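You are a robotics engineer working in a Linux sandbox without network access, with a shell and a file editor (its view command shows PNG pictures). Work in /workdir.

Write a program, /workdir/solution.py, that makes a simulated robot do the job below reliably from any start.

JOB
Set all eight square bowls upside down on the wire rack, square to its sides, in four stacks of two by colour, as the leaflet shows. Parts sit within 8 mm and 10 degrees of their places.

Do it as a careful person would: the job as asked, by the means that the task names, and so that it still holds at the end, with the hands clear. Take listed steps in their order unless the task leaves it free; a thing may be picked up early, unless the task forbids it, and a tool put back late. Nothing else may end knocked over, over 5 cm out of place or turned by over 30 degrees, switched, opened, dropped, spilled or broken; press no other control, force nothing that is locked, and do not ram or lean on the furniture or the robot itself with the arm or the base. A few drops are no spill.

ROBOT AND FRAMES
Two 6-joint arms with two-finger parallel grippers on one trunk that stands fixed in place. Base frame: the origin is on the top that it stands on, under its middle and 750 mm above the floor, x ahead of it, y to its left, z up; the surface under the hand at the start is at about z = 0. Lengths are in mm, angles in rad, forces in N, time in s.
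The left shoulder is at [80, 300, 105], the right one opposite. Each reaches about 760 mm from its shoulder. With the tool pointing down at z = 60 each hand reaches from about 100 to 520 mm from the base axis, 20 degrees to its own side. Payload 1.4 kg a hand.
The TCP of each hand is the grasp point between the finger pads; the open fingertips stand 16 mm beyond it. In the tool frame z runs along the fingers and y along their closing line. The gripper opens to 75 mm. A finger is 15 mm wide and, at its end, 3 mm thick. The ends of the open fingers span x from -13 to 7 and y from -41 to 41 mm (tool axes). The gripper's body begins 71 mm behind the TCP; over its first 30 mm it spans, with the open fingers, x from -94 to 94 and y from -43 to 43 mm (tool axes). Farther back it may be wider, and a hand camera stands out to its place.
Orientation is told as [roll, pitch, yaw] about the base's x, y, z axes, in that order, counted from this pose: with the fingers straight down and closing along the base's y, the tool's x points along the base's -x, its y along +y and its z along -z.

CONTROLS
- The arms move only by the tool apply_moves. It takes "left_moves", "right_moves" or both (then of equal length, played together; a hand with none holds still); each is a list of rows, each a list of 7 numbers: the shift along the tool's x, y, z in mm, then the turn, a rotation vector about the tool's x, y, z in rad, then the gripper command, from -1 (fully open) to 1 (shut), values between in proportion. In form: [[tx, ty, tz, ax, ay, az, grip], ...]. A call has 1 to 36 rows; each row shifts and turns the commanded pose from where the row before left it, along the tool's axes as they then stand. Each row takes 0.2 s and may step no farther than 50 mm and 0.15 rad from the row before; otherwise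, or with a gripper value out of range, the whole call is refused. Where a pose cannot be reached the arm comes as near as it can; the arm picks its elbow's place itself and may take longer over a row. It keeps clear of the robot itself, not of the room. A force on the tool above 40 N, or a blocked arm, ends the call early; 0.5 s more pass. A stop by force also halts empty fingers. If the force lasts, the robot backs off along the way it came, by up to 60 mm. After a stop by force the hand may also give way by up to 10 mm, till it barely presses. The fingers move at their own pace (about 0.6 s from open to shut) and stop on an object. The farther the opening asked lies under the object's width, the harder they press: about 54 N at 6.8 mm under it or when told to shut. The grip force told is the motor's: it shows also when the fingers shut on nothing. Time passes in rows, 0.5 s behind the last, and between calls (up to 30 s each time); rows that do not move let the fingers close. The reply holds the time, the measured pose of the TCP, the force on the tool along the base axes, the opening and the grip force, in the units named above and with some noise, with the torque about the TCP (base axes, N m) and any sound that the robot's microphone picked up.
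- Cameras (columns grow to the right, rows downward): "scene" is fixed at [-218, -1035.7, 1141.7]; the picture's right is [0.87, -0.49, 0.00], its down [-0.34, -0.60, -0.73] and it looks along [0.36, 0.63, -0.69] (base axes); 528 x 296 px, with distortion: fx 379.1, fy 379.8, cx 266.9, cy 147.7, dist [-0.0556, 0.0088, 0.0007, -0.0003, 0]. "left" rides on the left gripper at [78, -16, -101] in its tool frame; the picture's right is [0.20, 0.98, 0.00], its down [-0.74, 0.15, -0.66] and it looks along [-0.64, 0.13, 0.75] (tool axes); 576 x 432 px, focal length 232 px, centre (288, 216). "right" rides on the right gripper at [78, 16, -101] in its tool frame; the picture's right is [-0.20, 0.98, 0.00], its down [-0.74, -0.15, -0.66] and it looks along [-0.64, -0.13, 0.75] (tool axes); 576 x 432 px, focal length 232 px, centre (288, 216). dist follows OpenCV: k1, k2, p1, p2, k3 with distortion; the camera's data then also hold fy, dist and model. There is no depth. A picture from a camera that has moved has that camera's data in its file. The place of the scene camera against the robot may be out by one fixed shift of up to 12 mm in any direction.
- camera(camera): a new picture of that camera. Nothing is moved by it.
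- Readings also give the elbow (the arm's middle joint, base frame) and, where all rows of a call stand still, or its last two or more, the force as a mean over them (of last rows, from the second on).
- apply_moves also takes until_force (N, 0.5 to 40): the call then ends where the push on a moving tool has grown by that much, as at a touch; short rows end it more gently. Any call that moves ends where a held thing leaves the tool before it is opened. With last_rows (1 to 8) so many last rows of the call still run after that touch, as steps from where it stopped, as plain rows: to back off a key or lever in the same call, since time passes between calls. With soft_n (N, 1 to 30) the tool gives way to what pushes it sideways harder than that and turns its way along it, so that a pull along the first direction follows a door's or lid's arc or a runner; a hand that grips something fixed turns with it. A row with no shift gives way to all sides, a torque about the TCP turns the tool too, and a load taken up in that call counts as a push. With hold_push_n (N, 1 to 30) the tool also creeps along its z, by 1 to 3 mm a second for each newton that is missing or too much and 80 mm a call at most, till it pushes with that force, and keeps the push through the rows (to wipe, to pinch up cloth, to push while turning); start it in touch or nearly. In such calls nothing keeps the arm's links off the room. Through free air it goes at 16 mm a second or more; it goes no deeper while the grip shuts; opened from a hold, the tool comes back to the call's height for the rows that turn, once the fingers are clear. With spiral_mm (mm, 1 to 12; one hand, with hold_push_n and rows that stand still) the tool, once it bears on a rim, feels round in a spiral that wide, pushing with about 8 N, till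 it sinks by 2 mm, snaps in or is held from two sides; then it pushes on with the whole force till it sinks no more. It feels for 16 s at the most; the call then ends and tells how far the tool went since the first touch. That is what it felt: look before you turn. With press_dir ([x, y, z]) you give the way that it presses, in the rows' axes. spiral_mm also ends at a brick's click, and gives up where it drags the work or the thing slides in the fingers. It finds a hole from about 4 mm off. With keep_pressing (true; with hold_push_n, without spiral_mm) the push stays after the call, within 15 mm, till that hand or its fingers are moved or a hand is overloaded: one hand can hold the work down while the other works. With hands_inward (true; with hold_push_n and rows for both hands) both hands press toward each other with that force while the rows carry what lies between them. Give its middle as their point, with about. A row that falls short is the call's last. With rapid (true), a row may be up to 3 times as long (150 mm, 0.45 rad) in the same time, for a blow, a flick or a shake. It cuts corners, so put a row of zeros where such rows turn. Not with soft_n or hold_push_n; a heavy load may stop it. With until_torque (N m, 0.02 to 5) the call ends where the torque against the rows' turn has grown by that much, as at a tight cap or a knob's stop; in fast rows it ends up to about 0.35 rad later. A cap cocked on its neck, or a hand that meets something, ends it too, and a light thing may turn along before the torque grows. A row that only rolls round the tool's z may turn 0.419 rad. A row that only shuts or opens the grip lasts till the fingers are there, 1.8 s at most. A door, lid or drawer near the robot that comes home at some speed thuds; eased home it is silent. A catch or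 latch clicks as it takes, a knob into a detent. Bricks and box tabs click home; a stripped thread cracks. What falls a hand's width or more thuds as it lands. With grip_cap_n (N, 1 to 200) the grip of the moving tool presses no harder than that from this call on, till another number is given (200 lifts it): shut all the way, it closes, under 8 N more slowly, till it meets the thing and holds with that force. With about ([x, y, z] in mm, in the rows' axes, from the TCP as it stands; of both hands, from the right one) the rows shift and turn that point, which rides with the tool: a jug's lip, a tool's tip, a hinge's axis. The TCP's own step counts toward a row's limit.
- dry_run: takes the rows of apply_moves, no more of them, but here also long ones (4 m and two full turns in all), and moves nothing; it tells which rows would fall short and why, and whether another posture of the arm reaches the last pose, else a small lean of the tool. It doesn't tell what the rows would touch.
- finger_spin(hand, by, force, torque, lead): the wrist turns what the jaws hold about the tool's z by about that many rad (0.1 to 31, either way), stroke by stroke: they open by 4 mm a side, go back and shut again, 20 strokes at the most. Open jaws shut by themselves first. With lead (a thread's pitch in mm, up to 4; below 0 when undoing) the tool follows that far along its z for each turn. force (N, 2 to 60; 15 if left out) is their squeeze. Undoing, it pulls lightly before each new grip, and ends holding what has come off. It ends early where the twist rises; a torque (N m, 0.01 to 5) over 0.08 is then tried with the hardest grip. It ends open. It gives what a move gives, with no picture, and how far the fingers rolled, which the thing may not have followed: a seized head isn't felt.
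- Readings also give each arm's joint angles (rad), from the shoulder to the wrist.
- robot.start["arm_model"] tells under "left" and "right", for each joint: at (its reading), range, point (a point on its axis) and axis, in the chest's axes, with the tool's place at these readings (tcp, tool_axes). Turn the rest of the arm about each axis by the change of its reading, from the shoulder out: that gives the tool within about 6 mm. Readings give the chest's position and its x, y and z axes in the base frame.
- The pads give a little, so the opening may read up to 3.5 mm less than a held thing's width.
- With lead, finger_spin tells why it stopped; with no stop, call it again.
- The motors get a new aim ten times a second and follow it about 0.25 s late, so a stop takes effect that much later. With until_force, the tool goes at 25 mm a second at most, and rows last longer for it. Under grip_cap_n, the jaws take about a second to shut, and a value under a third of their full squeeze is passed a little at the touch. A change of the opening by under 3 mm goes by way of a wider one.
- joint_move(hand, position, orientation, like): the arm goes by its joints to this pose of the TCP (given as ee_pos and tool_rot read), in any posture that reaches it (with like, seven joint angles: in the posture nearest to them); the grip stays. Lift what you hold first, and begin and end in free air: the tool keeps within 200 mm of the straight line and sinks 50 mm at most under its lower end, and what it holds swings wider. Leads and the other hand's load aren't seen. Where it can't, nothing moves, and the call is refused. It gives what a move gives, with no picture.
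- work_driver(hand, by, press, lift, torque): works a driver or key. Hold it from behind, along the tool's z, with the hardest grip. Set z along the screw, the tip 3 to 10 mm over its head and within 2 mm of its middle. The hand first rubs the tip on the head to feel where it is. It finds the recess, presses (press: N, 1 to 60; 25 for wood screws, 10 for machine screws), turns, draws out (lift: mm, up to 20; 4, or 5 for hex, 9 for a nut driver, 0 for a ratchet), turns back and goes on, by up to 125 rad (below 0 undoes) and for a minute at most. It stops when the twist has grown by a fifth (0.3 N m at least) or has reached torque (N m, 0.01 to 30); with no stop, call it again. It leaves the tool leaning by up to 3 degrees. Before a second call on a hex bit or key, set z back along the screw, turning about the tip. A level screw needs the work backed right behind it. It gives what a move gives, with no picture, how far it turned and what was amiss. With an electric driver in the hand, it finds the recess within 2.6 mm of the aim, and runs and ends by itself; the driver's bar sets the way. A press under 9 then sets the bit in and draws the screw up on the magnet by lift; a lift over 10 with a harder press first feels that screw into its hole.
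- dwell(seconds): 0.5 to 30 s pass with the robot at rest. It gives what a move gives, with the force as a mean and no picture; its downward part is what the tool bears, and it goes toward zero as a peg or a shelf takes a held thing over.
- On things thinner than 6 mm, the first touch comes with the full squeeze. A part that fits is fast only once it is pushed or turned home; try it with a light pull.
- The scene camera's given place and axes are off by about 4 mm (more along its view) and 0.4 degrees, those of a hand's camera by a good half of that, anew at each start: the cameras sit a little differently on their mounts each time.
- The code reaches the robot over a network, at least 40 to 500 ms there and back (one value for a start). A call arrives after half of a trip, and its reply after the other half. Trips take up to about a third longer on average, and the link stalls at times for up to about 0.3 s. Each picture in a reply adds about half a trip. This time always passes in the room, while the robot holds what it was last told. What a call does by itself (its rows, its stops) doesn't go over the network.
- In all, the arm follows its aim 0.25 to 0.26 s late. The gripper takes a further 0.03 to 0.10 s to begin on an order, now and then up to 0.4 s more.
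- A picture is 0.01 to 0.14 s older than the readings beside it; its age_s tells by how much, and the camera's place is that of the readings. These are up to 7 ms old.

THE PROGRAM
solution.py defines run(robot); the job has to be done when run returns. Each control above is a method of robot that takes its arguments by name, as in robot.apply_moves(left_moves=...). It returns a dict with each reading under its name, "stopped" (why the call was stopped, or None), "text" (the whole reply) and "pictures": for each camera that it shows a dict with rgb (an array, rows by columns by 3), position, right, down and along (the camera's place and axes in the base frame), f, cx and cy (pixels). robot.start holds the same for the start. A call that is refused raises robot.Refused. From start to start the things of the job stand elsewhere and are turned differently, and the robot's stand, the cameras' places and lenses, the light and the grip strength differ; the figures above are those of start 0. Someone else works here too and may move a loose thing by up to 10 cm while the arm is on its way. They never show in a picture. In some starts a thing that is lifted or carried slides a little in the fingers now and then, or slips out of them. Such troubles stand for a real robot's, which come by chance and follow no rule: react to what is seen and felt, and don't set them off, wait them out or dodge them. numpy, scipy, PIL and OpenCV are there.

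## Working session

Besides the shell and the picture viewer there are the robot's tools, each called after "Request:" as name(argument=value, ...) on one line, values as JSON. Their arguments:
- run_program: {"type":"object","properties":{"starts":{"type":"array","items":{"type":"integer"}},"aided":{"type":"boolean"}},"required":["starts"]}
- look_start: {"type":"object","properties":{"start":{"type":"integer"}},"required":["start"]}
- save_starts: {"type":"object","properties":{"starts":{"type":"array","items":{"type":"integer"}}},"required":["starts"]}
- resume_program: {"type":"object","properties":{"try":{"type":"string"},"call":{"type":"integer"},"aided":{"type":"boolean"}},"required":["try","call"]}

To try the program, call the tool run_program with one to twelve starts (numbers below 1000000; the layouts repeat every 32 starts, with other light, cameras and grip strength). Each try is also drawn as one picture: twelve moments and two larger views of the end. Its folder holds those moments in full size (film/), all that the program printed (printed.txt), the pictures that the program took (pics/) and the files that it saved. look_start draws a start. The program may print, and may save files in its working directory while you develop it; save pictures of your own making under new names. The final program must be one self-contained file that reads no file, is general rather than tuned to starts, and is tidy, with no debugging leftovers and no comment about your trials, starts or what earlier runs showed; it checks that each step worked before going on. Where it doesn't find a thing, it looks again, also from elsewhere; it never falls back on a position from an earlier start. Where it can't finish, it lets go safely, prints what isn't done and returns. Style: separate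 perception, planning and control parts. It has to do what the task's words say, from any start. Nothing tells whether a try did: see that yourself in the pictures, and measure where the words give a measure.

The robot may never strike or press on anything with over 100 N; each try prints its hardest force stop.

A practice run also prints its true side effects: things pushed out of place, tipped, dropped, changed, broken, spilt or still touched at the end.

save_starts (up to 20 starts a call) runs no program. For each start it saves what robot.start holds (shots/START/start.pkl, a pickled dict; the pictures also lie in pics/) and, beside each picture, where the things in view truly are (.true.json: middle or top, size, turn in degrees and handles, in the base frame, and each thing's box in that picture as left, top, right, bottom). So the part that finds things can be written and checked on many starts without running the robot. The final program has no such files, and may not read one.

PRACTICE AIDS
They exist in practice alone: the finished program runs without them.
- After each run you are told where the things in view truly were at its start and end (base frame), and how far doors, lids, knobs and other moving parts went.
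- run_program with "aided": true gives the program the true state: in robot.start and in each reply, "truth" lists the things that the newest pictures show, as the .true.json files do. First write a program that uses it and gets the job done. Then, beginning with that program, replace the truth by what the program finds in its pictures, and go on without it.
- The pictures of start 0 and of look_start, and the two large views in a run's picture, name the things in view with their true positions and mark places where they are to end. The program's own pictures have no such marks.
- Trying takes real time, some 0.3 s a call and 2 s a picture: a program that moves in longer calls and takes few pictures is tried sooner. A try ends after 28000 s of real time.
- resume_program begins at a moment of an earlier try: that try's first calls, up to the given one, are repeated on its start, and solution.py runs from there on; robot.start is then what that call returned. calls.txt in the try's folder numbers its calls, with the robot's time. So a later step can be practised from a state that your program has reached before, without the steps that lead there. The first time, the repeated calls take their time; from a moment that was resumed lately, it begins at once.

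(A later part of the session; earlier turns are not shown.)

```bash
cd /workdir; cat src/c1_view.py src/c2_fingers.py src/c3_bowls.py src/c4_rack.py
```

```text
# ----------------------------------------------------------------------------
# Perception
# ----------------------------------------------------------------------------

def chroma(rgb):
    """Colour as a point of the plane, grey at the origin, apart from brightness."""
    red, green, blue = rgb[..., 0], rgb[..., 1], rgb[..., 2]
    top = np.maximum(np.maximum(red, green), blue) + 8
    return np.stack([(red - 0.5 * (green + blue)) / top, 0.866 * (green - blue) / top], -1)


def sample(image, pixels):
    """Bilinear samples of an image at pixels of any shape."""
    flat = np.asarray(pixels, np.float32).reshape(-1, 2)
    grid = np.resize(flat, (len(flat) // 512 + 1, 512, 2))
    values = cv2.remap(image, grid, None, cv2.INTER_LINEAR, borderMode=cv2.BORDER_REPLICATE)
    return values.reshape((-1,) + image.shape[2:])[:len(flat)].reshape(np.shape(pixels)[:-1] + image.shape[2:])


class View:
    """A picture, freed of distortion, with the pose that was told for its camera."""

    def __init__(self, picture, white=None):
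        self.focal = np.array([picture["f"], picture.get("fy", picture["f"])])
        self.middle = np.array([picture["cx"], picture["cy"]]) - 0.5
        self.rgb = np.asarray(picture["rgb"], np.float32)
        if np.any(picture.get("dist", 0)):
            lens = np.array([[self.focal[0], 0, self.middle[0]], [0, self.focal[1], self.middle[1]], [0, 0, 1]])
            self.rgb = cv2.undistort(self.rgb, lens, np.array(picture["dist"], float))
        axes = np.array([picture["right"], picture["down"], picture["along"]]).T
        self.pose = frame(Rotation.from_matrix(axes).as_matrix(), picture["position"])
        self.doubt, self.on_rack = doubt(2.0, 0.6), False
        self.size = np.array(self.rgb.shape[1::-1])
        self.hidden = np.zeros(self.rgb.shape[:2], np.uint8)
        self.white = self.find_white() if white is None else white
        self.soft = cv2.GaussianBlur(self.rgb, (0, 0), 0.7)
        self.shades = np.log(self.soft + 25)
        self.chroma = chroma(self.soft * (self.white.mean() / self.white).astype(np.float32))
        self._likeness = {}

    def find_white(self):
        """The colour of the bright, nearly grey things, chiefly the table."""
        pixels = self.rgb[::4, ::4].reshape(-1, 3)
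        pixels = pixels[np.linalg.norm(chroma(pixels), axis=1) < 0.3]
        level = pixels.mean(axis=1)
        bright = pixels[(level >= np.percentile(level, 45)) & (level <= np.percentile(level, 92))]
        return np.maximum(np.median(bright, axis=0), 1.0)

    def likeness(self, colour):
        """About 1 where the picture has that bowl colour and 0 where it is grey."""
        if colour not in self._likeness:
            aim = np.array(COLOURS[colour], np.float32)
            aim /= aim @ aim
            along, across = self.chroma @ aim, np.abs(self.chroma @ np.array([-aim[1], aim[0]]))
            self._likeness[colour] = np.clip(along - 2.0 * np.maximum(across - 0.15, 0), -0.2, 0.9).astype(np.float32)
        return self._likeness[colour]

    def project(self, points):
        """Pixels of points that are given in the camera's frame."""
        return points[..., :2] / np.maximum(points[..., 2:], 1.0) * self.focal + self.middle

    def rays(self, pixels):
        flat = (np.asarray(pixels, float) - self.middle) / self.focal
        return np.concatenate([flat, np.ones_like(flat[..., :1])], -1)

    def shows(self, pixels, border=3):
        """Which pixels lie in the picture and behind no known thing."""
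        inside = ((pixels >= border) & (pixels <= self.size - 1 - border)).all(axis=-1)
        cells = np.clip(np.round(pixels), 0, self.size - 1).astype(int)
        return inside & (self.hidden[cells[..., 1], cells[..., 0]] == 0)

    def covered(self, bodies, grow=0):
        """Mask of convex bodies, each a set of points in the camera's frame."""
        mask = np.zeros_like(self.hidden)
        for points in bodies:
            points = points[points[:, 2] > 8]
            if len(points) >= 3:
                pixels = np.clip(self.project(points), -4000, 4000)
                cv2.fillConvexPoly(mask, cv2.convexHull(np.round(pixels * 8).astype(np.int32)), 1, shift=3)
        if grow:
            mask = cv2.dilate(mask, cv2.getStructuringElement(cv2.MORPH_ELLIPSE, (2 * grow + 1, 2 * grow + 1)))
        return mask

    def normal_slopes(self, pose, points, normals):
        """How many pixels points move along their normals for a step of the body's pose."""
        seen = carry(pose, points)
        scaled = normals * self.focal / seen[:, 2:]
        pull = np.c_[scaled, -(scaled * seen[:, :2]).sum(axis=1) / seen[:, 2]] @ pose[:3, :3]
        return np.c_[pull, np.cross(points, pull)]


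class Fit:
    """A body's pose in a camera's frame, its doubt, how much of the body was seen and how well it matched."""

    def __init__(self, pose, pose_doubt, seen, matched):
        self.pose, self.doubt, self.seen, self.matched = pose, pose_doubt, seen, matched


def robust_step(slopes, gaps, weights, scale, pull, information):
    """Gauss-Newton step that closes the gaps, ignores stray ones and heeds a prior."""
    step = np.zeros(len(pull))
    for _ in range(4):
        trust = weights / (1 + ((gaps - slopes @ step) / scale) ** 2) ** 2
        normal = slopes.T @ (slopes * trust[:, None]) + information
        step = np.linalg.solve(normal, slopes.T @ (trust * gaps) + information @ pull)
    return step, normal


def refine_edges(view, pixels, normals):
    """Offsets along the normals to where the colour is halfway between its two sides."""
    offsets = np.arange(-3, 3.01, 0.5)
    colours = sample(view.rgb, pixels[:, None] + offsets[:, None] * normals[:, None])
    inner, outer = colours[:, :2].mean(axis=1), colours[:, -2:].mean(axis=1)
    change = inner - outer
    share = ((colours - outer[:, None]) * change[:, None]).sum(-1) / ((change ** 2).sum(-1)[:, None] + 1)
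    return 0.5 * (np.clip(share, 0, 1).sum(axis=1) - len(offsets) / 2)
def finger_outline(view, tool, opening):
    """Points on the edges of both fingers that the hand's camera sees, with pixels and normals."""
    points, ahead = [], []
    for side in (1, -1):
        tip = finger_corners(opening, side, FINGER[:1, 0])[0]
        lines = [finger_corners(opening, side, np.linspace(13.5, -26, 25))[:, 0],
                 finger_corners(opening, side, np.linspace(13.5, -42, 31))[:, 2],
                 np.linspace(tip[0], tip[1], 7)[1:]]
        points += [line[:-1] for line in lines]
        ahead += [line[1:] for line in lines]
    points = np.vstack(points)
    pixels = view.project(carry(tool, points))
    along = unit(view.project(carry(tool, np.vstack(ahead))) - pixels)
    return points, pixels, np.c_[along[:, 1], -along[:, 0]]


def find_camera_mount(view, told_tool, opening):
    """The camera's true pose in the tool frame, from where its picture shows the open fingers."""
    told = inverse(view.pose) @ told_tool

    def contrast(spots, normals):
        return np.linalg.norm(sample(view.shades, spots + normals) - sample(view.shades, spots - normals), axis=-1)

    _, pixels, normals = finger_outline(view, told, opening)
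    shifts = lattice(range(-16, 17, 2), range(-16, 17, 2))
    best = shifts[np.minimum(contrast(pixels + shifts[:, None], 2 * normals), 1.5).mean(axis=1).argmax()]
    error = np.r_[told[:3, :3].T @ np.r_[0.55 * best, 0], 0, 0, 0]
    for reach in (7, 6, 5, 4, 3, 3, 3, 2, 2, 2):
        tool = stepped(told, error)
        points, pixels, normals = finger_outline(view, tool, opening)
        offsets = np.arange(-reach, reach + 0.1, 0.5)
        strength = contrast(pixels[:, None] + offsets[:, None] * normals[:, None], normals[:, None])
        gaps = offsets[strength.argmax(axis=1)]
        gaps += np.clip(refine_edges(view, pixels + gaps[:, None] * normals, normals), -1, 1)
        found = strength.max(axis=1) > 0.25
        error += robust_step(view.normal_slopes(tool, points, normals), gaps, 4.0 * found, max(0.6, reach / 2.5),
                             -error, np.linalg.inv(doubt(2.5, 0.3)))[0]
    return inverse(stepped(told, error * (np.mean(found & (np.abs(gaps) < 1)) > 0.5)))
EDGE_LOSS = 0.45


def bowl_outline(view, pose, count=120):
    """Evenly spaced points of a bowl's outline: on the bowl, as pixels, and their outward normals."""
    pixels = view.project(carry(pose, BOWL_SHAPE))
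    hull = cv2.convexHull(pixels.astype(np.float32), returnPoints=False)[:, 0]
    after = np.roll(hull, -1)
    sides = pixels[after] - pixels[hull]
    lengths = np.maximum(np.linalg.norm(sides, axis=1), 1e-6)
    ends = np.cumsum(lengths)
    marks = (np.arange(count) + 0.5) * ends[-1] / count
    k = np.searchsorted(ends, marks)
    share = (1 - (ends[k] - marks) / lengths[k])[:, None]
    points = BOWL_SHAPE[hull[k]] * (1 - share) + BOWL_SHAPE[after[k]] * share
    return points, view.project(carry(pose, points)), unit(np.c_[sides[k, 1], -sides[k, 0]])


def bowl_share(view, pose, colour=None):
    """How much of a bowl at that pose would be seen; with a colour, how much of what is seen has it."""
    if pose[2, 3] < 55:
        return 0.0
    _, pixels, _ = bowl_outline(view, pose, 40)
    middle = pixels.mean(axis=0)
    pixels = middle + np.array([0.4, 0.7, 0.9])[:, None, None] * (pixels - middle)
    seen = view.shows(pixels)
    if colour is None:
        return seen.mean()
    return (seen & (sample(view.likeness(colour), pixels) > 0.3)).sum() / max(seen.sum(), 1)


def find_bowl_edges(view, colour, pixels, normals, reach):
    """Along each normal, the offset at which a colour ends for good, and how far that can be trusted.

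    Glare whitens parts of a bowl, so close by it is the sharp edge at or beyond the colour's end that counts.
    """
    offsets = np.arange(-reach - 3, reach + 3.01)
    spots = pixels[:, None] + offsets[:, None] * normals[:, None]
    clear = view.shows(spots)
    ahead = np.maximum.accumulate((sample(view.likeness(colour), spots) * clear)[:, ::-1], axis=1)[:, ::-1]
    falls = ahead[:, 1:-5] - ahead[:, 5:-1]
    strength = np.minimum(falls / 0.4, 1.5) * (falls > 0.16) * (ahead[:, 1:-5] > 0.35)
    if reach <= 4:
        shades = sample(view.shades, spots)
        edges = np.linalg.norm(shades[:, 2:-4] - shades[:, 4:-2], axis=-1)
        glare = (shades[:, 1:-5].mean(axis=-1) > np.log(view.white.mean())) & (ahead[:, 5:-1] < 0.35) & (edges > 0.3)
        strength = np.maximum(strength, 0.8 * glare) * edges / (edges + 0.15)
    strength *= clear[:, :-6] & clear[:, 3:-3] & clear[:, 6:]
    offsets = offsets[3:-3]
    best = np.argmax(strength * (1 - 0.4 * (offsets / reach) ** 2), axis=1)
    gaps = offsets[best]
    if reach <= 4:
        gaps = gaps + np.clip(refine_edges(view, pixels + gaps[:, None] * normals, normals), -1, 1) + EDGE_LOSS
    return gaps, np.minimum(2 * strength[np.arange(len(best)), best], 1)


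def fit_bowl(view, colour, guess, guess_doubt):
    """Moves a guessed bowl until its outline lies on the edge of its colour."""
    information = np.linalg.inv(guess_doubt)
    pose, widest = guess, np.clip(24 * view.focal[0] / np.linalg.norm(guess[:3, 3]), 6, 24)
    for reach in np.r_[np.geomspace(widest, 3, 6).round(), 3, 2, 2]:
        points, pixels, normals = bowl_outline(view, pose)
        gaps, trust = find_bowl_edges(view, colour, pixels, normals, reach)
        noise = max(0.7, reach / 3.0)
        step, normal = robust_step(view.normal_slopes(pose, points, normals), gaps, trust * 0.5 / noise ** 2,
                                   1.5 * noise, step_between(pose, guess), information)
        pose = stepped(pose, step)
    seen = view.shows(pixels + 4 * normals) & view.shows(pixels - 4 * normals)
    matched = (seen & (trust > 0.4) & (np.abs(gaps) < 1.5)).sum() / max(seen.sum(), 1)
    return Fit(pose, np.linalg.inv(normal), seen.mean(), matched)


def find_patches(view, colour, taken):
    """Middles and inner radii of the patches of a colour that lie outside a mask, the largest first."""
    patches = cv2.morphologyEx((view.likeness(colour) > 0.4).astype(np.uint8), cv2.MORPH_CLOSE, np.ones((5, 5)))
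    depth = cv2.distanceTransform(np.pad(patches & (taken == 0), 1), cv2.DIST_L2, 5)[1:-1, 1:-1]
    found = []
    while depth.max() > 5 and len(found) < 6:
        radius, pixel = depth.max(), np.unravel_index(depth.argmax(), depth.shape)[::-1]
        found.append((np.array(pixel, float), radius))
        cv2.circle(depth, tuple(map(int, pixel)), int(2 * radius), 0, -1)
    return found
def rack_lines(eye):
    """The rack's wires and those edges of its bars that face an eye, as ends and radii."""
    lines = [(*ends, WIRE_RADIUS) for ends in RACK_WIRES]
    for bar in RACK_BARS:
        along = np.argmax(bar[1] - bar[0])
        first, second = (along + 1) % 3, (along + 2) % 3
        for i, j in itertools.product((0, 1), repeat=2):
            if (eye[first] > bar[i, first]) == i or (eye[second] > bar[j, second]) == j:
                ends = bar.copy()
                ends[:, first], ends[:, second] = bar[i, first], bar[j, second]
                lines.append((*ends, 0.0))
    return lines


def rack_profiles(view, pose, reach):
    """For short pieces of the rack's lines: their middles, normals, and how well each pixel offset suits them."""
    pieces = []
    for start, end, radius in rack_lines(inverse(pose)[:3, 3]):
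        marks = np.linspace(start, end, int(np.linalg.norm(end - start) / 24) + 1)
        pieces += [np.r_[a, b, radius] for a, b in zip(marks, marks[1:])]
    pieces = np.array(pieces)
    first, last = carry(pose, pieces[:, :3]), carry(pose, pieces[:, 3:6])
    a, b = view.project(first), view.project(last)
    lengths = np.linalg.norm(b - a, axis=1)
    use = (np.minimum(first[:, 2], last[:, 2]) > 30) & (lengths > 4) & view.shows((a + b) / 2, 6)
    pieces, a, b, lengths = pieces[use], a[use], b[use], lengths[use]
    along = unit(b - a)
    normals = np.c_[along[:, 1], -along[:, 0]]
    offsets = np.arange(-reach - 10, reach + 10.1, 0.5)
    spots = (a + b)[:, None] / 2 + (np.minimum(lengths, 30)[:, None] * np.linspace(-0.45, 0.45, 6))[..., None] \
        * along[:, None]
    spots = spots[:, None] + offsets[:, None, None] * normals[:, None, None]
    shades = sample(view.shades, spots).mean(axis=2)
    edges = np.linalg.norm(np.roll(shades, 1, axis=1) - np.roll(shades, -1, axis=1), axis=-1)
    edges = edges / (edges + 0.06)
    half = np.round(2 * pieces[:, 6] * view.focal[0] / first[use, 2]).astype(int).clip(2, 16) * (pieces[:, 6] > 0)
    rows, columns = np.arange(len(pieces))[:, None], np.arange(len(offsets))
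    suits = np.sqrt(edges[rows, (columns - half[:, None]) % len(offsets)]
                    * edges[rows, (columns + half[:, None]) % len(offsets)])
    suits -= ndimage.uniform_filter1d(suits, 25, axis=1)
    suits *= ndimage.minimum_filter1d(view.shows(spots).all(axis=2).astype(np.float32), 9, axis=1)
    weights = np.sqrt(np.minimum(lengths, 30) / 30)[:, None]
    return (pieces[:, :3] + pieces[:, 3:6]) / 2, normals, (weights * suits[:, 20:-20]).astype(np.float32)


def anneal(slopes, profiles, pull, information, blurs, count):
    """The step of a pose that lays most pieces on their peaks, by a search from coarse to fine."""
    random = np.random.default_rng(0)
    middle, rows = profiles.shape[1] // 2, np.arange(len(profiles)) * profiles.shape[1]
    stiffness = slopes.T @ slopes / len(slopes)

    def jitter(normal):
        return random.standard_normal((count, 6)) @ np.linalg.cholesky(np.linalg.inv(normal)).T

    steps = jitter(information + stiffness / (middle / 3) ** 2)
    for blur in blurs:
        table = ndimage.gaussian_filter1d(ndimage.maximum_filter1d(profiles, 2 * int(blur) + 1, axis=1), blur, axis=1)
        table[:, [0, -1]] = 0
        cells = np.clip((2 * steps @ slopes.T + middle + 0.5).astype(np.int32), 0, 2 * middle)
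        scores = table.ravel()[cells + rows].sum(axis=1) - 0.3 * (((steps - pull) @ information) * (steps - pull)).sum(1)
        elite = steps[np.argsort(-scores)[:count // 12]]
        steps = np.resize(elite, (count, 6)) + jitter(4 * information + stiffness / (0.35 * blur) ** 2)
        steps[:len(elite)] = elite
    return elite[0]


def fit_rack(view, guess, guess_doubt, reaches):
    """Moves a guessed rack until its wires and bars lie on lines of the picture."""
    pose, information = guess, np.linalg.inv(guess_doubt)
    for reach in reaches:
        points, normals, profiles = rack_profiles(view, pose, reach)
        if len(points) < 12:
            return Fit(guess, guess_doubt, 0.0, 0.0)
        blurs = np.geomspace(min(reach / 4, 5), 1, 6 + reach // 3)
        profiles[np.abs(points[:, 2] - WIRE_HEIGHT) < 0.01] *= 0.5
        pose = stepped(pose, anneal(view.normal_slopes(pose, points, normals), profiles,
                                    step_between(pose, guess), information, blurs, 150 * reach))
    for reach in (3, 2, 2):
        points, normals, profiles = rack_profiles(view, pose, reach)
        if len(points) < 12:
            return Fit(guess, guess_doubt, 0.0, 0.0)
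        peaks = np.maximum(profiles - 0.6 * profiles.max(axis=1, keepdims=True), 1e-6)
        gaps = peaks @ np.arange(-reach, reach + 0.1, 0.5) / peaks.sum(axis=1)
        weights = np.clip(profiles.max(axis=1) / 0.2, 0, 1) ** 2
        step, normal = robust_step(view.normal_slopes(pose, points, normals), gaps, weights, 1.2,
                                   step_between(pose, guess), information)
        pose = stepped(pose, step)
    wires = np.abs(points[:, 2] - WIRE_HEIGHT) < 0.01
    peaks = profiles[:, 2 * reach - 1:2 * reach + 2].mean(axis=1)
    scores = [peaks[group].sum() / (group.sum() + 15) for group in (wires, ~wires)]
    return Fit(pose, np.linalg.inv(normal), len(points) / 300, 0.25 * scores[0] + 0.75 * scores[1])


def find_rack(view, guesses, guess_doubt, reaches):
    """The best fit from several guesses. The wires look alike, so it is tried some wires farther on, too."""
    best = max((fit_rack(view, guess, guess_doubt, reaches) for guess in guesses), key=lambda fit: fit.matched)
    loose = guess_doubt + doubt((20, 5, 0), 0)
    for _ in range(3):
        rivals = [fit_rack(view, best.pose @ shift(x=k * WIRE_PITCH), loose, (10,)) for k in (-3, -2, -1, 1, 2, 3)]
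        rivals = [fit for fit in rivals if fit.matched > best.matched and apart(fit.pose, best.pose)[0] > 8]
        if not rivals:
            break
        best = max(rivals, key=lambda fit: fit.matched)
    return best
```

```bash
cd /workdir; cat src/c5_world.py src/e1_space.py
```

```text
SIGHT = 580.0


class Limb:
    """What is known of one arm: its kinematics as told and as calibrated, its posture and its camera."""

    def __init__(self, start, name):
        self.name = name
        self.told = self.model = Kinematics(start, name)
        self.note(start)
        view = View(start["pictures"][name])
        self.white = view.white
        self.told_mount = inverse(self.tool) @ view.pose
        self.mount = find_camera_mount(view, self.tool, self.width)

    def note(self, reading):
        rot = Rotation.from_euler("xyz", reading[self.name + "_tool_rot"]).as_matrix() @ TOOL_DOWN
        self.joints = self.told.joints(frame(rot, reading[self.name + "_ee_pos"]))
        self.width = reading[self.name + "_grip_width"]
        self.angles = reading[self.name + "_joint angles"]

    @property
    def tool(self):
        return self.model.pose(self.joints)

    def bodies(self):
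        """The arm and its hand as convex bodies in the base frame; the hand's come first."""
        spokes = unit(lattice((-1, 0, 1), (-1, 0, 1), (-1, 0, 1)))
        balls = zip(*self.model.balls(self.joints, wrist_balls(self.name)))
        tool = self.tool
        return [carry(tool, body) for body in hand_bodies(self.width)] + [m + r * spokes for m, r in balls]


class Calibration:
    """The errors of both arms and the rack's place, estimated together from sightings of the rack."""

    ARM = np.r_[np.radians([2.0] * 6), [6.0] * 3, np.radians([0.5] * 3), [1.0] * 3, np.radians([0.3] * 3)]
    RACK = np.array([25.0, 25.0, 0.1])
    CREEP = np.r_[0.02 * ARM, 0.02 * ARM, 0.3, 0.3, 0.001]

    def __init__(self):
        self.state = np.zeros(39)
        self.doubt = np.diag(np.r_[self.ARM, self.ARM, self.RACK] ** 2)

    @staticmethod
    def arm(limb, state):
        return limb.told.corrected(state[18 * HANDS.index(limb.name):][:18])

    @staticmethod
    def rack(state):
        return shift(*state[36:38]) @ turn(z=state[38])

    def move_rack(self, pose):
        """Forgets where the rack was, and takes it to be near that pose."""
        self.state[36:] = *pose[:2, 3], np.arctan2(pose[1, 0], pose[0, 0])
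        self.doubt[36:], self.doubt[:, 36:] = 0, 0
        self.doubt[36:, 36:] = np.diag(self.RACK ** 2)

    def expect(self, limb, state):
        """The rack's pose in a hand's camera, and its slopes by the state."""
        poses = np.array([inverse(self.arm(limb, s).pose(limb.joints) @ limb.mount) @ self.rack(s)
                          for s in np.vstack([state, state + 1e-4 * np.eye(len(state))])])
        return poses[0], step_between(poses[0], poses[1:]).T / 1e-4

    def update(self, limb, seen, noise):
        """An iterated Kalman step for one sighting."""
        state, before = self.state, self.doubt + np.diag(self.CREEP ** 2)
        for _ in range(3):
            expected, slopes = self.expect(limb, state)
            gain = before @ slopes.T @ np.linalg.inv(slopes @ before @ slopes.T + noise)
            state = self.state + gain @ (step_between(expected, seen) + slopes @ (state - self.state))
        after = before - gain @ slopes @ before
        self.state, self.doubt = state, (after + after.T) / 2


class Bowl:
    """A bowl. While a limb holds it, local is its pose in that tool's frame; else in the base frame."""

    def __init__(self, colour, pose, pose_doubt, support=None):
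        self.colour, self.local, self.doubt, self.support = colour, pose, pose_doubt, support
        self.holder = self.grasp = None
        self.sightings, self.misses, self.placed, self.tried = 0, 0, False, []

    @property
    def pose(self):
        return self.local if self.holder is None else self.holder.tool @ self.local

    @property
    def mouth_up(self):
        return self.pose[2, 2] > 0

    def move_to(self, pose):
        self.local = pose if self.holder is None else inverse(self.holder.tool) @ pose

    def levelled(self, support):
        """Its pose if it lay flat at that height."""
        pose = self.pose
        edge = pose[:2, np.argmin(np.abs(pose[2, :2]))]
        return alike(resting(*pose[:2, 3], support, np.arctan2(edge[1], edge[0]), self.mouth_up), pose)


class World:
    """Where the arms, the rack and the bowls are, as the hands' cameras tell."""

    CAMERA = doubt(1.0, 0.25)
    SLIDE = doubt((5, 1.5, 5), (3, 9, 3))
    LYING = doubt((0, 0, 0.7), (0.7, 0.7, 0))
    DRIFTS = (doubt((2, 2, 0), (0, 0, 3)), doubt((15, 15, 0), (0, 0, 15)))

    def __init__(self, start):
        self.limbs = {name: Limb(start, name) for name in HANDS}
        self.calibration = Calibration()
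        self.rack = None
        self.bowls, self.lost = [], []
        self.between_hands = shift(*np.mean([limb.tool[:2, 3] for limb in self.limbs.values()], axis=0))

    @property
    def rack_guess(self):
        """Where to look for the rack."""
        return self.between_hands if self.rack is None else self.rack

    def forget(self, bowl):
        self.bowls.remove(bowl)
        self.lost.append(bowl.pose[:3, 3])

    def other(self, limb):
        return self.limbs[OTHER[limb.name]]

    def held_by(self, limb):
        return next((bowl for bowl in self.bowls if bowl.holder is limb), None)

    def missing(self):
        return [colour for colour in STACKS for _ in range(2 - sum(b.colour == colour for b in self.bowls))]

    def over_deck(self, point, beyond=0.0):
        return self.rack is not None and (np.abs(carry(inverse(self.rack), point)[:2]) < RACK_HALF + beyond).all()

    def on_rack(self, bowl):
        return bowl.holder is None and bowl.pose[2, 3] > DECK and self.over_deck(bowl.pose[:3, 3], 30)

    def covers(self, upper, lower):
        """Whether one bowl lies in or on another."""
        offset = upper.pose[:3, 3] - lower.pose[:3, 3]
        return upper.holder is None and offset[2] > NESTING / 2 and np.hypot(*offset[:2]) < 30 + 2 * offset[2] < 140

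    def view(self, limb, picture):
        """A hand's picture, with its camera's pose as calibrated."""
        view = View(picture, limb.white)
        limb.joints = limb.told.joints(view.pose @ inverse(limb.told_mount))
        view.pose = limb.tool @ limb.mount
        return view

    def arm_mask(self, view, limb, within=np.inf):
        """Where the arms are in a hand's picture; of the other arm only what is nearer than so far."""
        eye, own = inverse(view.pose), limb.bodies()
        others = [carry(eye, body) for body in self.other(limb).bodies()]
        return view.covered([carry(eye, body) for body in own[:10]]
                            + [body for body in others if np.linalg.norm(body.mean(axis=0)) < within], 2)

    def sight_rack(self, view, limb, widely=False):
        """Finds the rack where it is expected, or widely round there, and calibrates on it."""
        if self.rack is None and not widely:
            return False
        coloured = np.max([view.likeness(colour) for colour in COLOURS], axis=0) > 0.6
        view.hidden = self.arm_mask(view, limb) | cv2.dilate(coloured.astype(np.uint8), np.ones((5, 5)))
        calibration = self.calibration
        if self.rack is None:
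            calibration.move_rack(self.rack_guess)
        expected, slopes = calibration.expect(limb, calibration.state)
        known = slopes @ calibration.doubt @ slopes.T + handed_on(view.doubt, expected)
        loose = known + handed_on(doubt(3, 1), expected)
        if not widely:
            fit = find_rack(view, [expected], loose, (36, 8) if np.trace(known[:3, :3]) > 150 else (14, 6))
        else:
            x, y = lattice(range(-135, 136, 45), range(-135, 136, 45)).T
            region = self.rack_guess @ shift(x, y) @ turn(z=0.15 * np.resize([-1, 1], len(x)) * (self.rack is not None))
            fit = find_rack(view, inverse(view.pose) @ region, loose + doubt((20, 20, 0), (0, 0, 6)), (36, 8))
        self.last_fit = fit
        if fit.matched < 0.07:
            return False
        surprise = step_between(expected, fit.pose)
        if self.rack is None or surprise @ np.linalg.solve(known + fit.doubt, surprise) > 20:
            calibration.move_rack(view.pose @ fit.pose)
        calibration.update(limb, fit.pose, fit.doubt + handed_on(self.CAMERA, fit.pose))
        rack = calibration.rack(calibration.state)
        for bowl in filter(self.on_rack, self.bowls):
            bowl.local = rack @ inverse(self.rack) @ bowl.local
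        self.rack = rack
        for each in self.limbs.values():
            each.model = calibration.arm(each, calibration.state)
        view.pose, view.doubt, view.on_rack = rack @ inverse(fit.pose), self.CAMERA, True
        return True

    def hide_before(self, view, limb, bowl, instead=None):
        """Masks what stands before a bowl, and bowls of its colour that would blur its outline."""
        eye = inverse(view.pose)
        distance = np.linalg.norm(carry(eye, bowl.pose[:3, 3]))
        view.hidden = self.arm_mask(view, limb, distance + 15)
        if bowl.pose[2, 3] < DECK and bowl.holder is None:
            view.hidden |= view.covered([carry(eye @ self.rack, lattice(*bar.T)) for bar in RACK_BARS], 1)
        own = view.covered([carry(eye @ bowl.pose, BOWL_SHAPE[::4])])
        for other in self.bowls:
            if other not in (bowl, instead):
                shape = carry(eye @ other.pose, BOWL_SHAPE[::4])
                if other.colour == bowl.colour:
                    view.hidden |= cv2.dilate(view.covered([shape]) & ~own, np.ones((3, 3)))
                elif np.linalg.norm(shape.mean(axis=0)) < distance:
                    view.hidden |= view.covered([shape], 2)

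    def lying_at(self, view, limb, colour, pixel, instead=None):
        """The bowl that best explains a patch of its colour, lying flat on the table or on the rack."""
        ray, best = view.pose[:3, :3] @ view.rays(pixel), (Fit(None, None, 0.0, 0.0), None)
        for support in (0.0, DECK):
            depth = (support + BOWL_HEIGHT / 2 - view.pose[2, 3]) / ray[2]
            point = view.pose[:3, 3] + depth * ray
            if not 80 < depth * np.linalg.norm(ray) < SIGHT or support and not self.over_deck(point):
                continue
            for mouth_up, yaw in itertools.product((True, False), (0, np.pi / 6, np.pi / 3)):
                bowl = Bowl(colour, resting(*point[:2], support, yaw, mouth_up), None, support)
                guess = inverse(view.pose) @ bowl.pose
                self.hide_before(view, limb, bowl, instead)
                fit = fit_bowl(view, colour, guess, self.LYING + self.DRIFTS[1] + handed_on(view.doubt, guess))
                bowl.local, bowl.doubt, bowl.last_fit = view.pose @ fit.pose, fit.doubt, fit
                if fit.seen > 0.3 and fit.matched > best[0].matched and bowl_share(view, fit.pose, colour) > 0.75:
                    best = fit, bowl
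        return best

    def track(self, view, limb, bowl):
        """Fits a known bowl anew. Tells whether that worked, or None if the picture does not tell."""
        self.hide_before(view, limb, bowl)
        pose, known = bowl.pose, bowl.doubt
        if bowl.holder is not None:
            known = handed_on(self.SLIDE, bowl.local)
        elif bowl.support is not None:
            pose, known = bowl.levelled(bowl.support), self.LYING
        guess = inverse(view.pose) @ pose
        if bowl_share(view, guess) < 0.5:
            return None
        if bowl.holder is not limb:
            known = known + handed_on(view.doubt, guess)
        still_there = bowl_share(view, guess, bowl.colour) > 0.8
        fit = fit_bowl(view, bowl.colour, guess, known + self.DRIFTS[0])
        if fit.matched < 0.85:
            fit = max(fit, fit_bowl(view, bowl.colour, guess, known + self.DRIFTS[1]), key=lambda f: f.matched)
        if fit.matched < 0.85 and bowl.holder is None:
            rival, other = self.lying_at(view, limb, bowl.colour, view.project(fit.pose[:3, 3]), bowl)
            if rival.seen > 0.55 and rival.matched > max(fit.matched + 0.1, 0.8):
                fit, bowl.support = rival, other.support
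        bowl.last_fit = fit
        if fit.seen < 0.3 or fit.matched < 0.7:
            return None if still_there else False
        bowl.move_to(view.pose @ fit.pose)
        bowl.doubt = fit.doubt + handed_on(self.CAMERA, fit.pose)
        bowl.sightings += 1
        return True

    def discover(self, view, limb, colour):
        """Looks for a bowl of that colour that is not yet known."""
        eye = inverse(view.pose)
        known = view.covered([carry(eye @ b.pose, BOWL_SHAPE[::4]) for b in self.bowls if b.colour == colour], 2)
        for pixel, radius in find_patches(view, colour, known):
            fit, bowl = self.lying_at(view, limb, colour, pixel)
            if fit.seen > 0.55 and fit.matched > 0.8:
                return bowl
        return None

    def come_to_rest(self, bowl):
        """Notes that a bowl lies flat once it was seen so twice; what it covers has gone along with it."""
        for lower in self.bowls:
            if self.covers(bowl, lower) and lower.support is not None \
                    and abs(bowl.pose[2, 3] - lower.pose[2, 3] - NESTING) < 4:
                lower.local = alike(bowl.levelled(lower.support), lower.local)
        if bowl.holder is None and bowl.support is None and bowl.sightings >= 2:
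            for support in (0.0, DECK, DECK + NESTING):
                distance, angle = apart(bowl.pose, bowl.levelled(support))
                if distance < 4 and angle < 6:
                    bowl.support = support

    def sight_bowls(self, view, limb, target=None):
        """Follows the known bowls, forgets those that are gone and looks for the missing. Gives those it saw."""
        seen = []
        for bowl in sorted(self.bowls, key=lambda b: apart(b.pose, view.pose)[0]):
            if bowl is not target and (bowl.holder is not None or self.on_rack(bowl) and not view.on_rack
                                       or apart(bowl.pose, view.pose)[0] > SIGHT) \
                    or any(self.covers(upper, bowl) for upper in self.bowls):
                continue
            verdict = self.track(view, limb, bowl)
            if verdict:
                seen.append(bowl)
                self.come_to_rest(bowl)
            elif verdict is not None and bowl.holder is None:
                self.forget(bowl)
        for colour in self.missing():
            bowl = self.discover(view, limb, colour)
            if bowl is not None:
                self.bowls.append(bowl)
                seen.append(bowl)
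        return seen

    def in_plain_sight(self, view, limb, points):
        """At which points a bowl would have been found in this picture."""
        view.hidden = cv2.dilate(self.arm_mask(view, limb), np.ones((31, 31)))
        points = carry(inverse(view.pose), points)
        return view.shows(view.project(points), 45) & (points[:, 2] > 80) & (np.linalg.norm(points, axis=1) < SIGHT - 60)
# ----------------------------------------------------------------------------
# Planning
# ----------------------------------------------------------------------------

WORKSPACE = np.array([(-160, -720), (700, 720)])
TRUNK_RADIUS = 55.0
LEAFLET_LEAN, LEAFLET_HEIGHT = 0.35, 300.0
RESTS = {hand: np.array([(side * swing, -0.35, 1.5, 1.2, 0, 0) for swing in (0, 0.6, 1.2)])
         for hand, side in zip(HANDS, (1, -1))}
BOWL_BALLS = np.c_[lattice((-24, 0, 24), (-24, 0, 24), [3]), [25.0] * 9]


def box_distance(points, low, high):
    beyond = np.maximum(np.asarray(low) - points, points - np.asarray(high))
    return np.linalg.norm(np.maximum(beyond, 0), axis=-1) + np.minimum(beyond.max(axis=-1), 0)


def ball_distance(points, middles, radii):
    squares = (points ** 2).sum(-1)[..., None] - 2 * points @ np.swapaxes(middles, -1, -2) \
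        + (middles ** 2).sum(-1)[..., None, :]
    return (np.sqrt(np.maximum(squares, 0)) - radii).min(axis=-1)


def bowl_distance(points, pose):
    """About how far points are from a bowl, taken as solid."""
    x, y, z = np.moveaxis(carry(inverse(pose), points), -1, 0)
    out = np.cbrt(np.abs(x * x * x) + np.abs(y * y * y)) - np.clip(42 + 0.35 * z, 33, 48)
    up = np.abs(z) - BOWL_HEIGHT / 2
    return np.hypot(np.maximum(out, 0), np.maximum(up, 0)) + np.minimum(np.maximum(out, up), 0)


def rack_distance(points, pose):
    """How far points are from the rack, with the room under its deck taken as solid."""
    points = np.abs(carry(inverse(pose), points))
    return np.minimum(box_distance(points, (-999, -999, -999), (*RACK_HALF, RACK_BARS[2, 1, 2])),
                      box_distance(points, RACK_BARS[0, 0] * [1, 1, 0], RACK_BARS[0, 1]))


def hand_load(limb, opening, load=None):
    """Balls that cover a hand, and a bowl at that pose in it."""
    balls = hand_balls(limb.name, opening)
    return balls if load is None else np.vstack([balls, np.c_[carry(load, BOWL_BALLS[:, :3]), BOWL_BALLS[:, 3]]])


class Space:
    """The room that one arm has. Bowls that it is to ignore are left out; the other arm would stand aside."""

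    def __init__(self, world, limb, on_hand, ignoring=(), floor=0.0):
        self.model, self.on_hand, self.rack = limb.model, on_hand, world.rack
        self.floor = floor if world.rack is not None else RACK_BARS[0, 1, 2]
        bowls = [bowl for bowl in world.bowls if bowl not in ignoring and bowl.holder is not limb]
        self.bowls = [bowl.pose for bowl in bowls if bowl.pose[2, 3] + BOWL_HEIGHT / 2 > floor]
        other = world.other(limb)
        joints = RESTS[other.name][-1] if other in ignoring else other.joints
        middles, radii = other.model.balls(joints, hand_load(other, other.width))
        self.balls = np.vstack([other.model.base - [0, 0, 30], middles]), np.r_[70, radii]
        # The leaflet stands behind the things of the job, so the arms keep to the near side of them.
        far = world.rack_guess[0, 3] + (40 if world.rack is None else RACK_HALF[0])
        self.far = [max([far] + [bowl.pose[0, 3] + 50 for bowl in world.bowls
                                 if bowl.holder is None and side * bowl.pose[1, 3] > 0]) + 15 for side in (1, -1)]

    def distance(self, points):
        """How far points are from the nearest thing above the floor."""
        x, y, z = np.moveaxis(points, -1, 0)
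        behind = np.where(y > 0, *self.far) + LEAFLET_LEAN * np.minimum(z, LEAFLET_HEIGHT) - x
        gaps = [np.maximum(behind, z - LEAFLET_HEIGHT), np.hypot(x, y) - TRUNK_RADIUS,
                -box_distance(points[..., :2], *WORKSPACE), ball_distance(points, *self.balls)]
        gaps += [bowl_distance(points, pose) for pose in self.bowls]
        if self.rack is not None:
            gaps.append(rack_distance(points, self.rack))
        return np.min(gaps, axis=0)

    def room(self, joints):
        """For each posture, the least gap in mm between the arm and anything else."""
        middles, radii = self.model.balls(np.nan_to_num(joints), self.on_hand)
        floor = self.floor * (np.arange(len(radii)) >= 2)
        gap = (np.minimum(self.distance(middles), middles[..., 2] - floor) - radii).min(axis=-1)
        hand, base = middles[..., ARM_BALLS:, :], self.model.base
        for own, radius in ((base - [0, 0, 30], 50), (middles[..., :1, :], 30), (middles[..., 1:2, :], 30)):
            gap = np.minimum(gap, (np.linalg.norm(hand - own, axis=-1) - radii[ARM_BALLS:]).min(axis=-1) - radius)
        wrist = middles[..., ARM_BALLS - 1, :2] - base[:2]
        ahead = wrist[..., 0] * np.cos(joints[..., 0]) + wrist[..., 1] * np.sin(joints[..., 0])
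        return np.nan_to_num(np.minimum(gap, ahead - 55), nan=-100.0)

    def ease(self, tools, least_room=3.0):
        """For rows of tool poses, how easily the arm takes all of them: about 1 at best, under 0 if it cannot."""
        joints = self.model.joints(tools)
        slack = self.model.slack(joints).min(axis=-1)
        room = np.full(slack.shape, -100.0)
        room[slack > 0.05] = self.room(joints[slack > 0.05]).min(axis=-1)
        shares = np.minimum([(slack - 0.05) / 0.2, (room - least_room) / 25], 1.5)
        return np.where(shares.min(axis=0) > 0, 0.8 * np.minimum(shares.min(axis=0), 1) + 0.15 * shares.mean(axis=0), -9)

    def route(self, start, goal, random, margin=35.0):
        """Postures that lead from start to goal with as much room as can be had, and the room that they lack."""
        low, high = self.model.low + 0.06, self.model.high - 0.06
        shares = np.linspace(0, 1, 28)[:, None]
        bows = np.sin(np.pi * shares * [1, 2, 3]) / [1, 2, 3]
        direct = start + shares * (goal - start)
        ends = self.room(np.array([start, goal]))
        wanted = np.minimum(margin, np.minimum(ends[0] + 250 * shares, ends[1] + 250 * (1 - shares)))[:, 0]

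        def judge(bends):
            paths = np.clip(direct + bows @ bends, np.minimum(low, direct), np.maximum(high, direct))
            lack = np.maximum(wanted - self.room(paths), 0)
            length = np.linalg.norm(np.diff(paths, axis=-2) * [3, 3, 2, 1, 1, 0.6], axis=-1).sum(-1)
            return length + 0.02 * (lack ** 2).mean(-1) + 0.1 * lack.max(-1), lack.max(-1), paths

        best, width = np.zeros((3, 6)), np.full((3, 6), 0.4)
        for trial in range(14):
            if (trial == 0 or trial > 3) and judge(best)[1] < 4:
                break
            bends = np.concatenate([best[None], best + width * random.standard_normal((60, 3, 6))])
            elite = bends[np.argsort(judge(bends)[0])[:8]]
            best, width = elite[0], 0.5 * width + 0.45 * elite.std(axis=0)
        _, lack, path = judge(best)
        return path, max(lack, 12 - ends[1])
```

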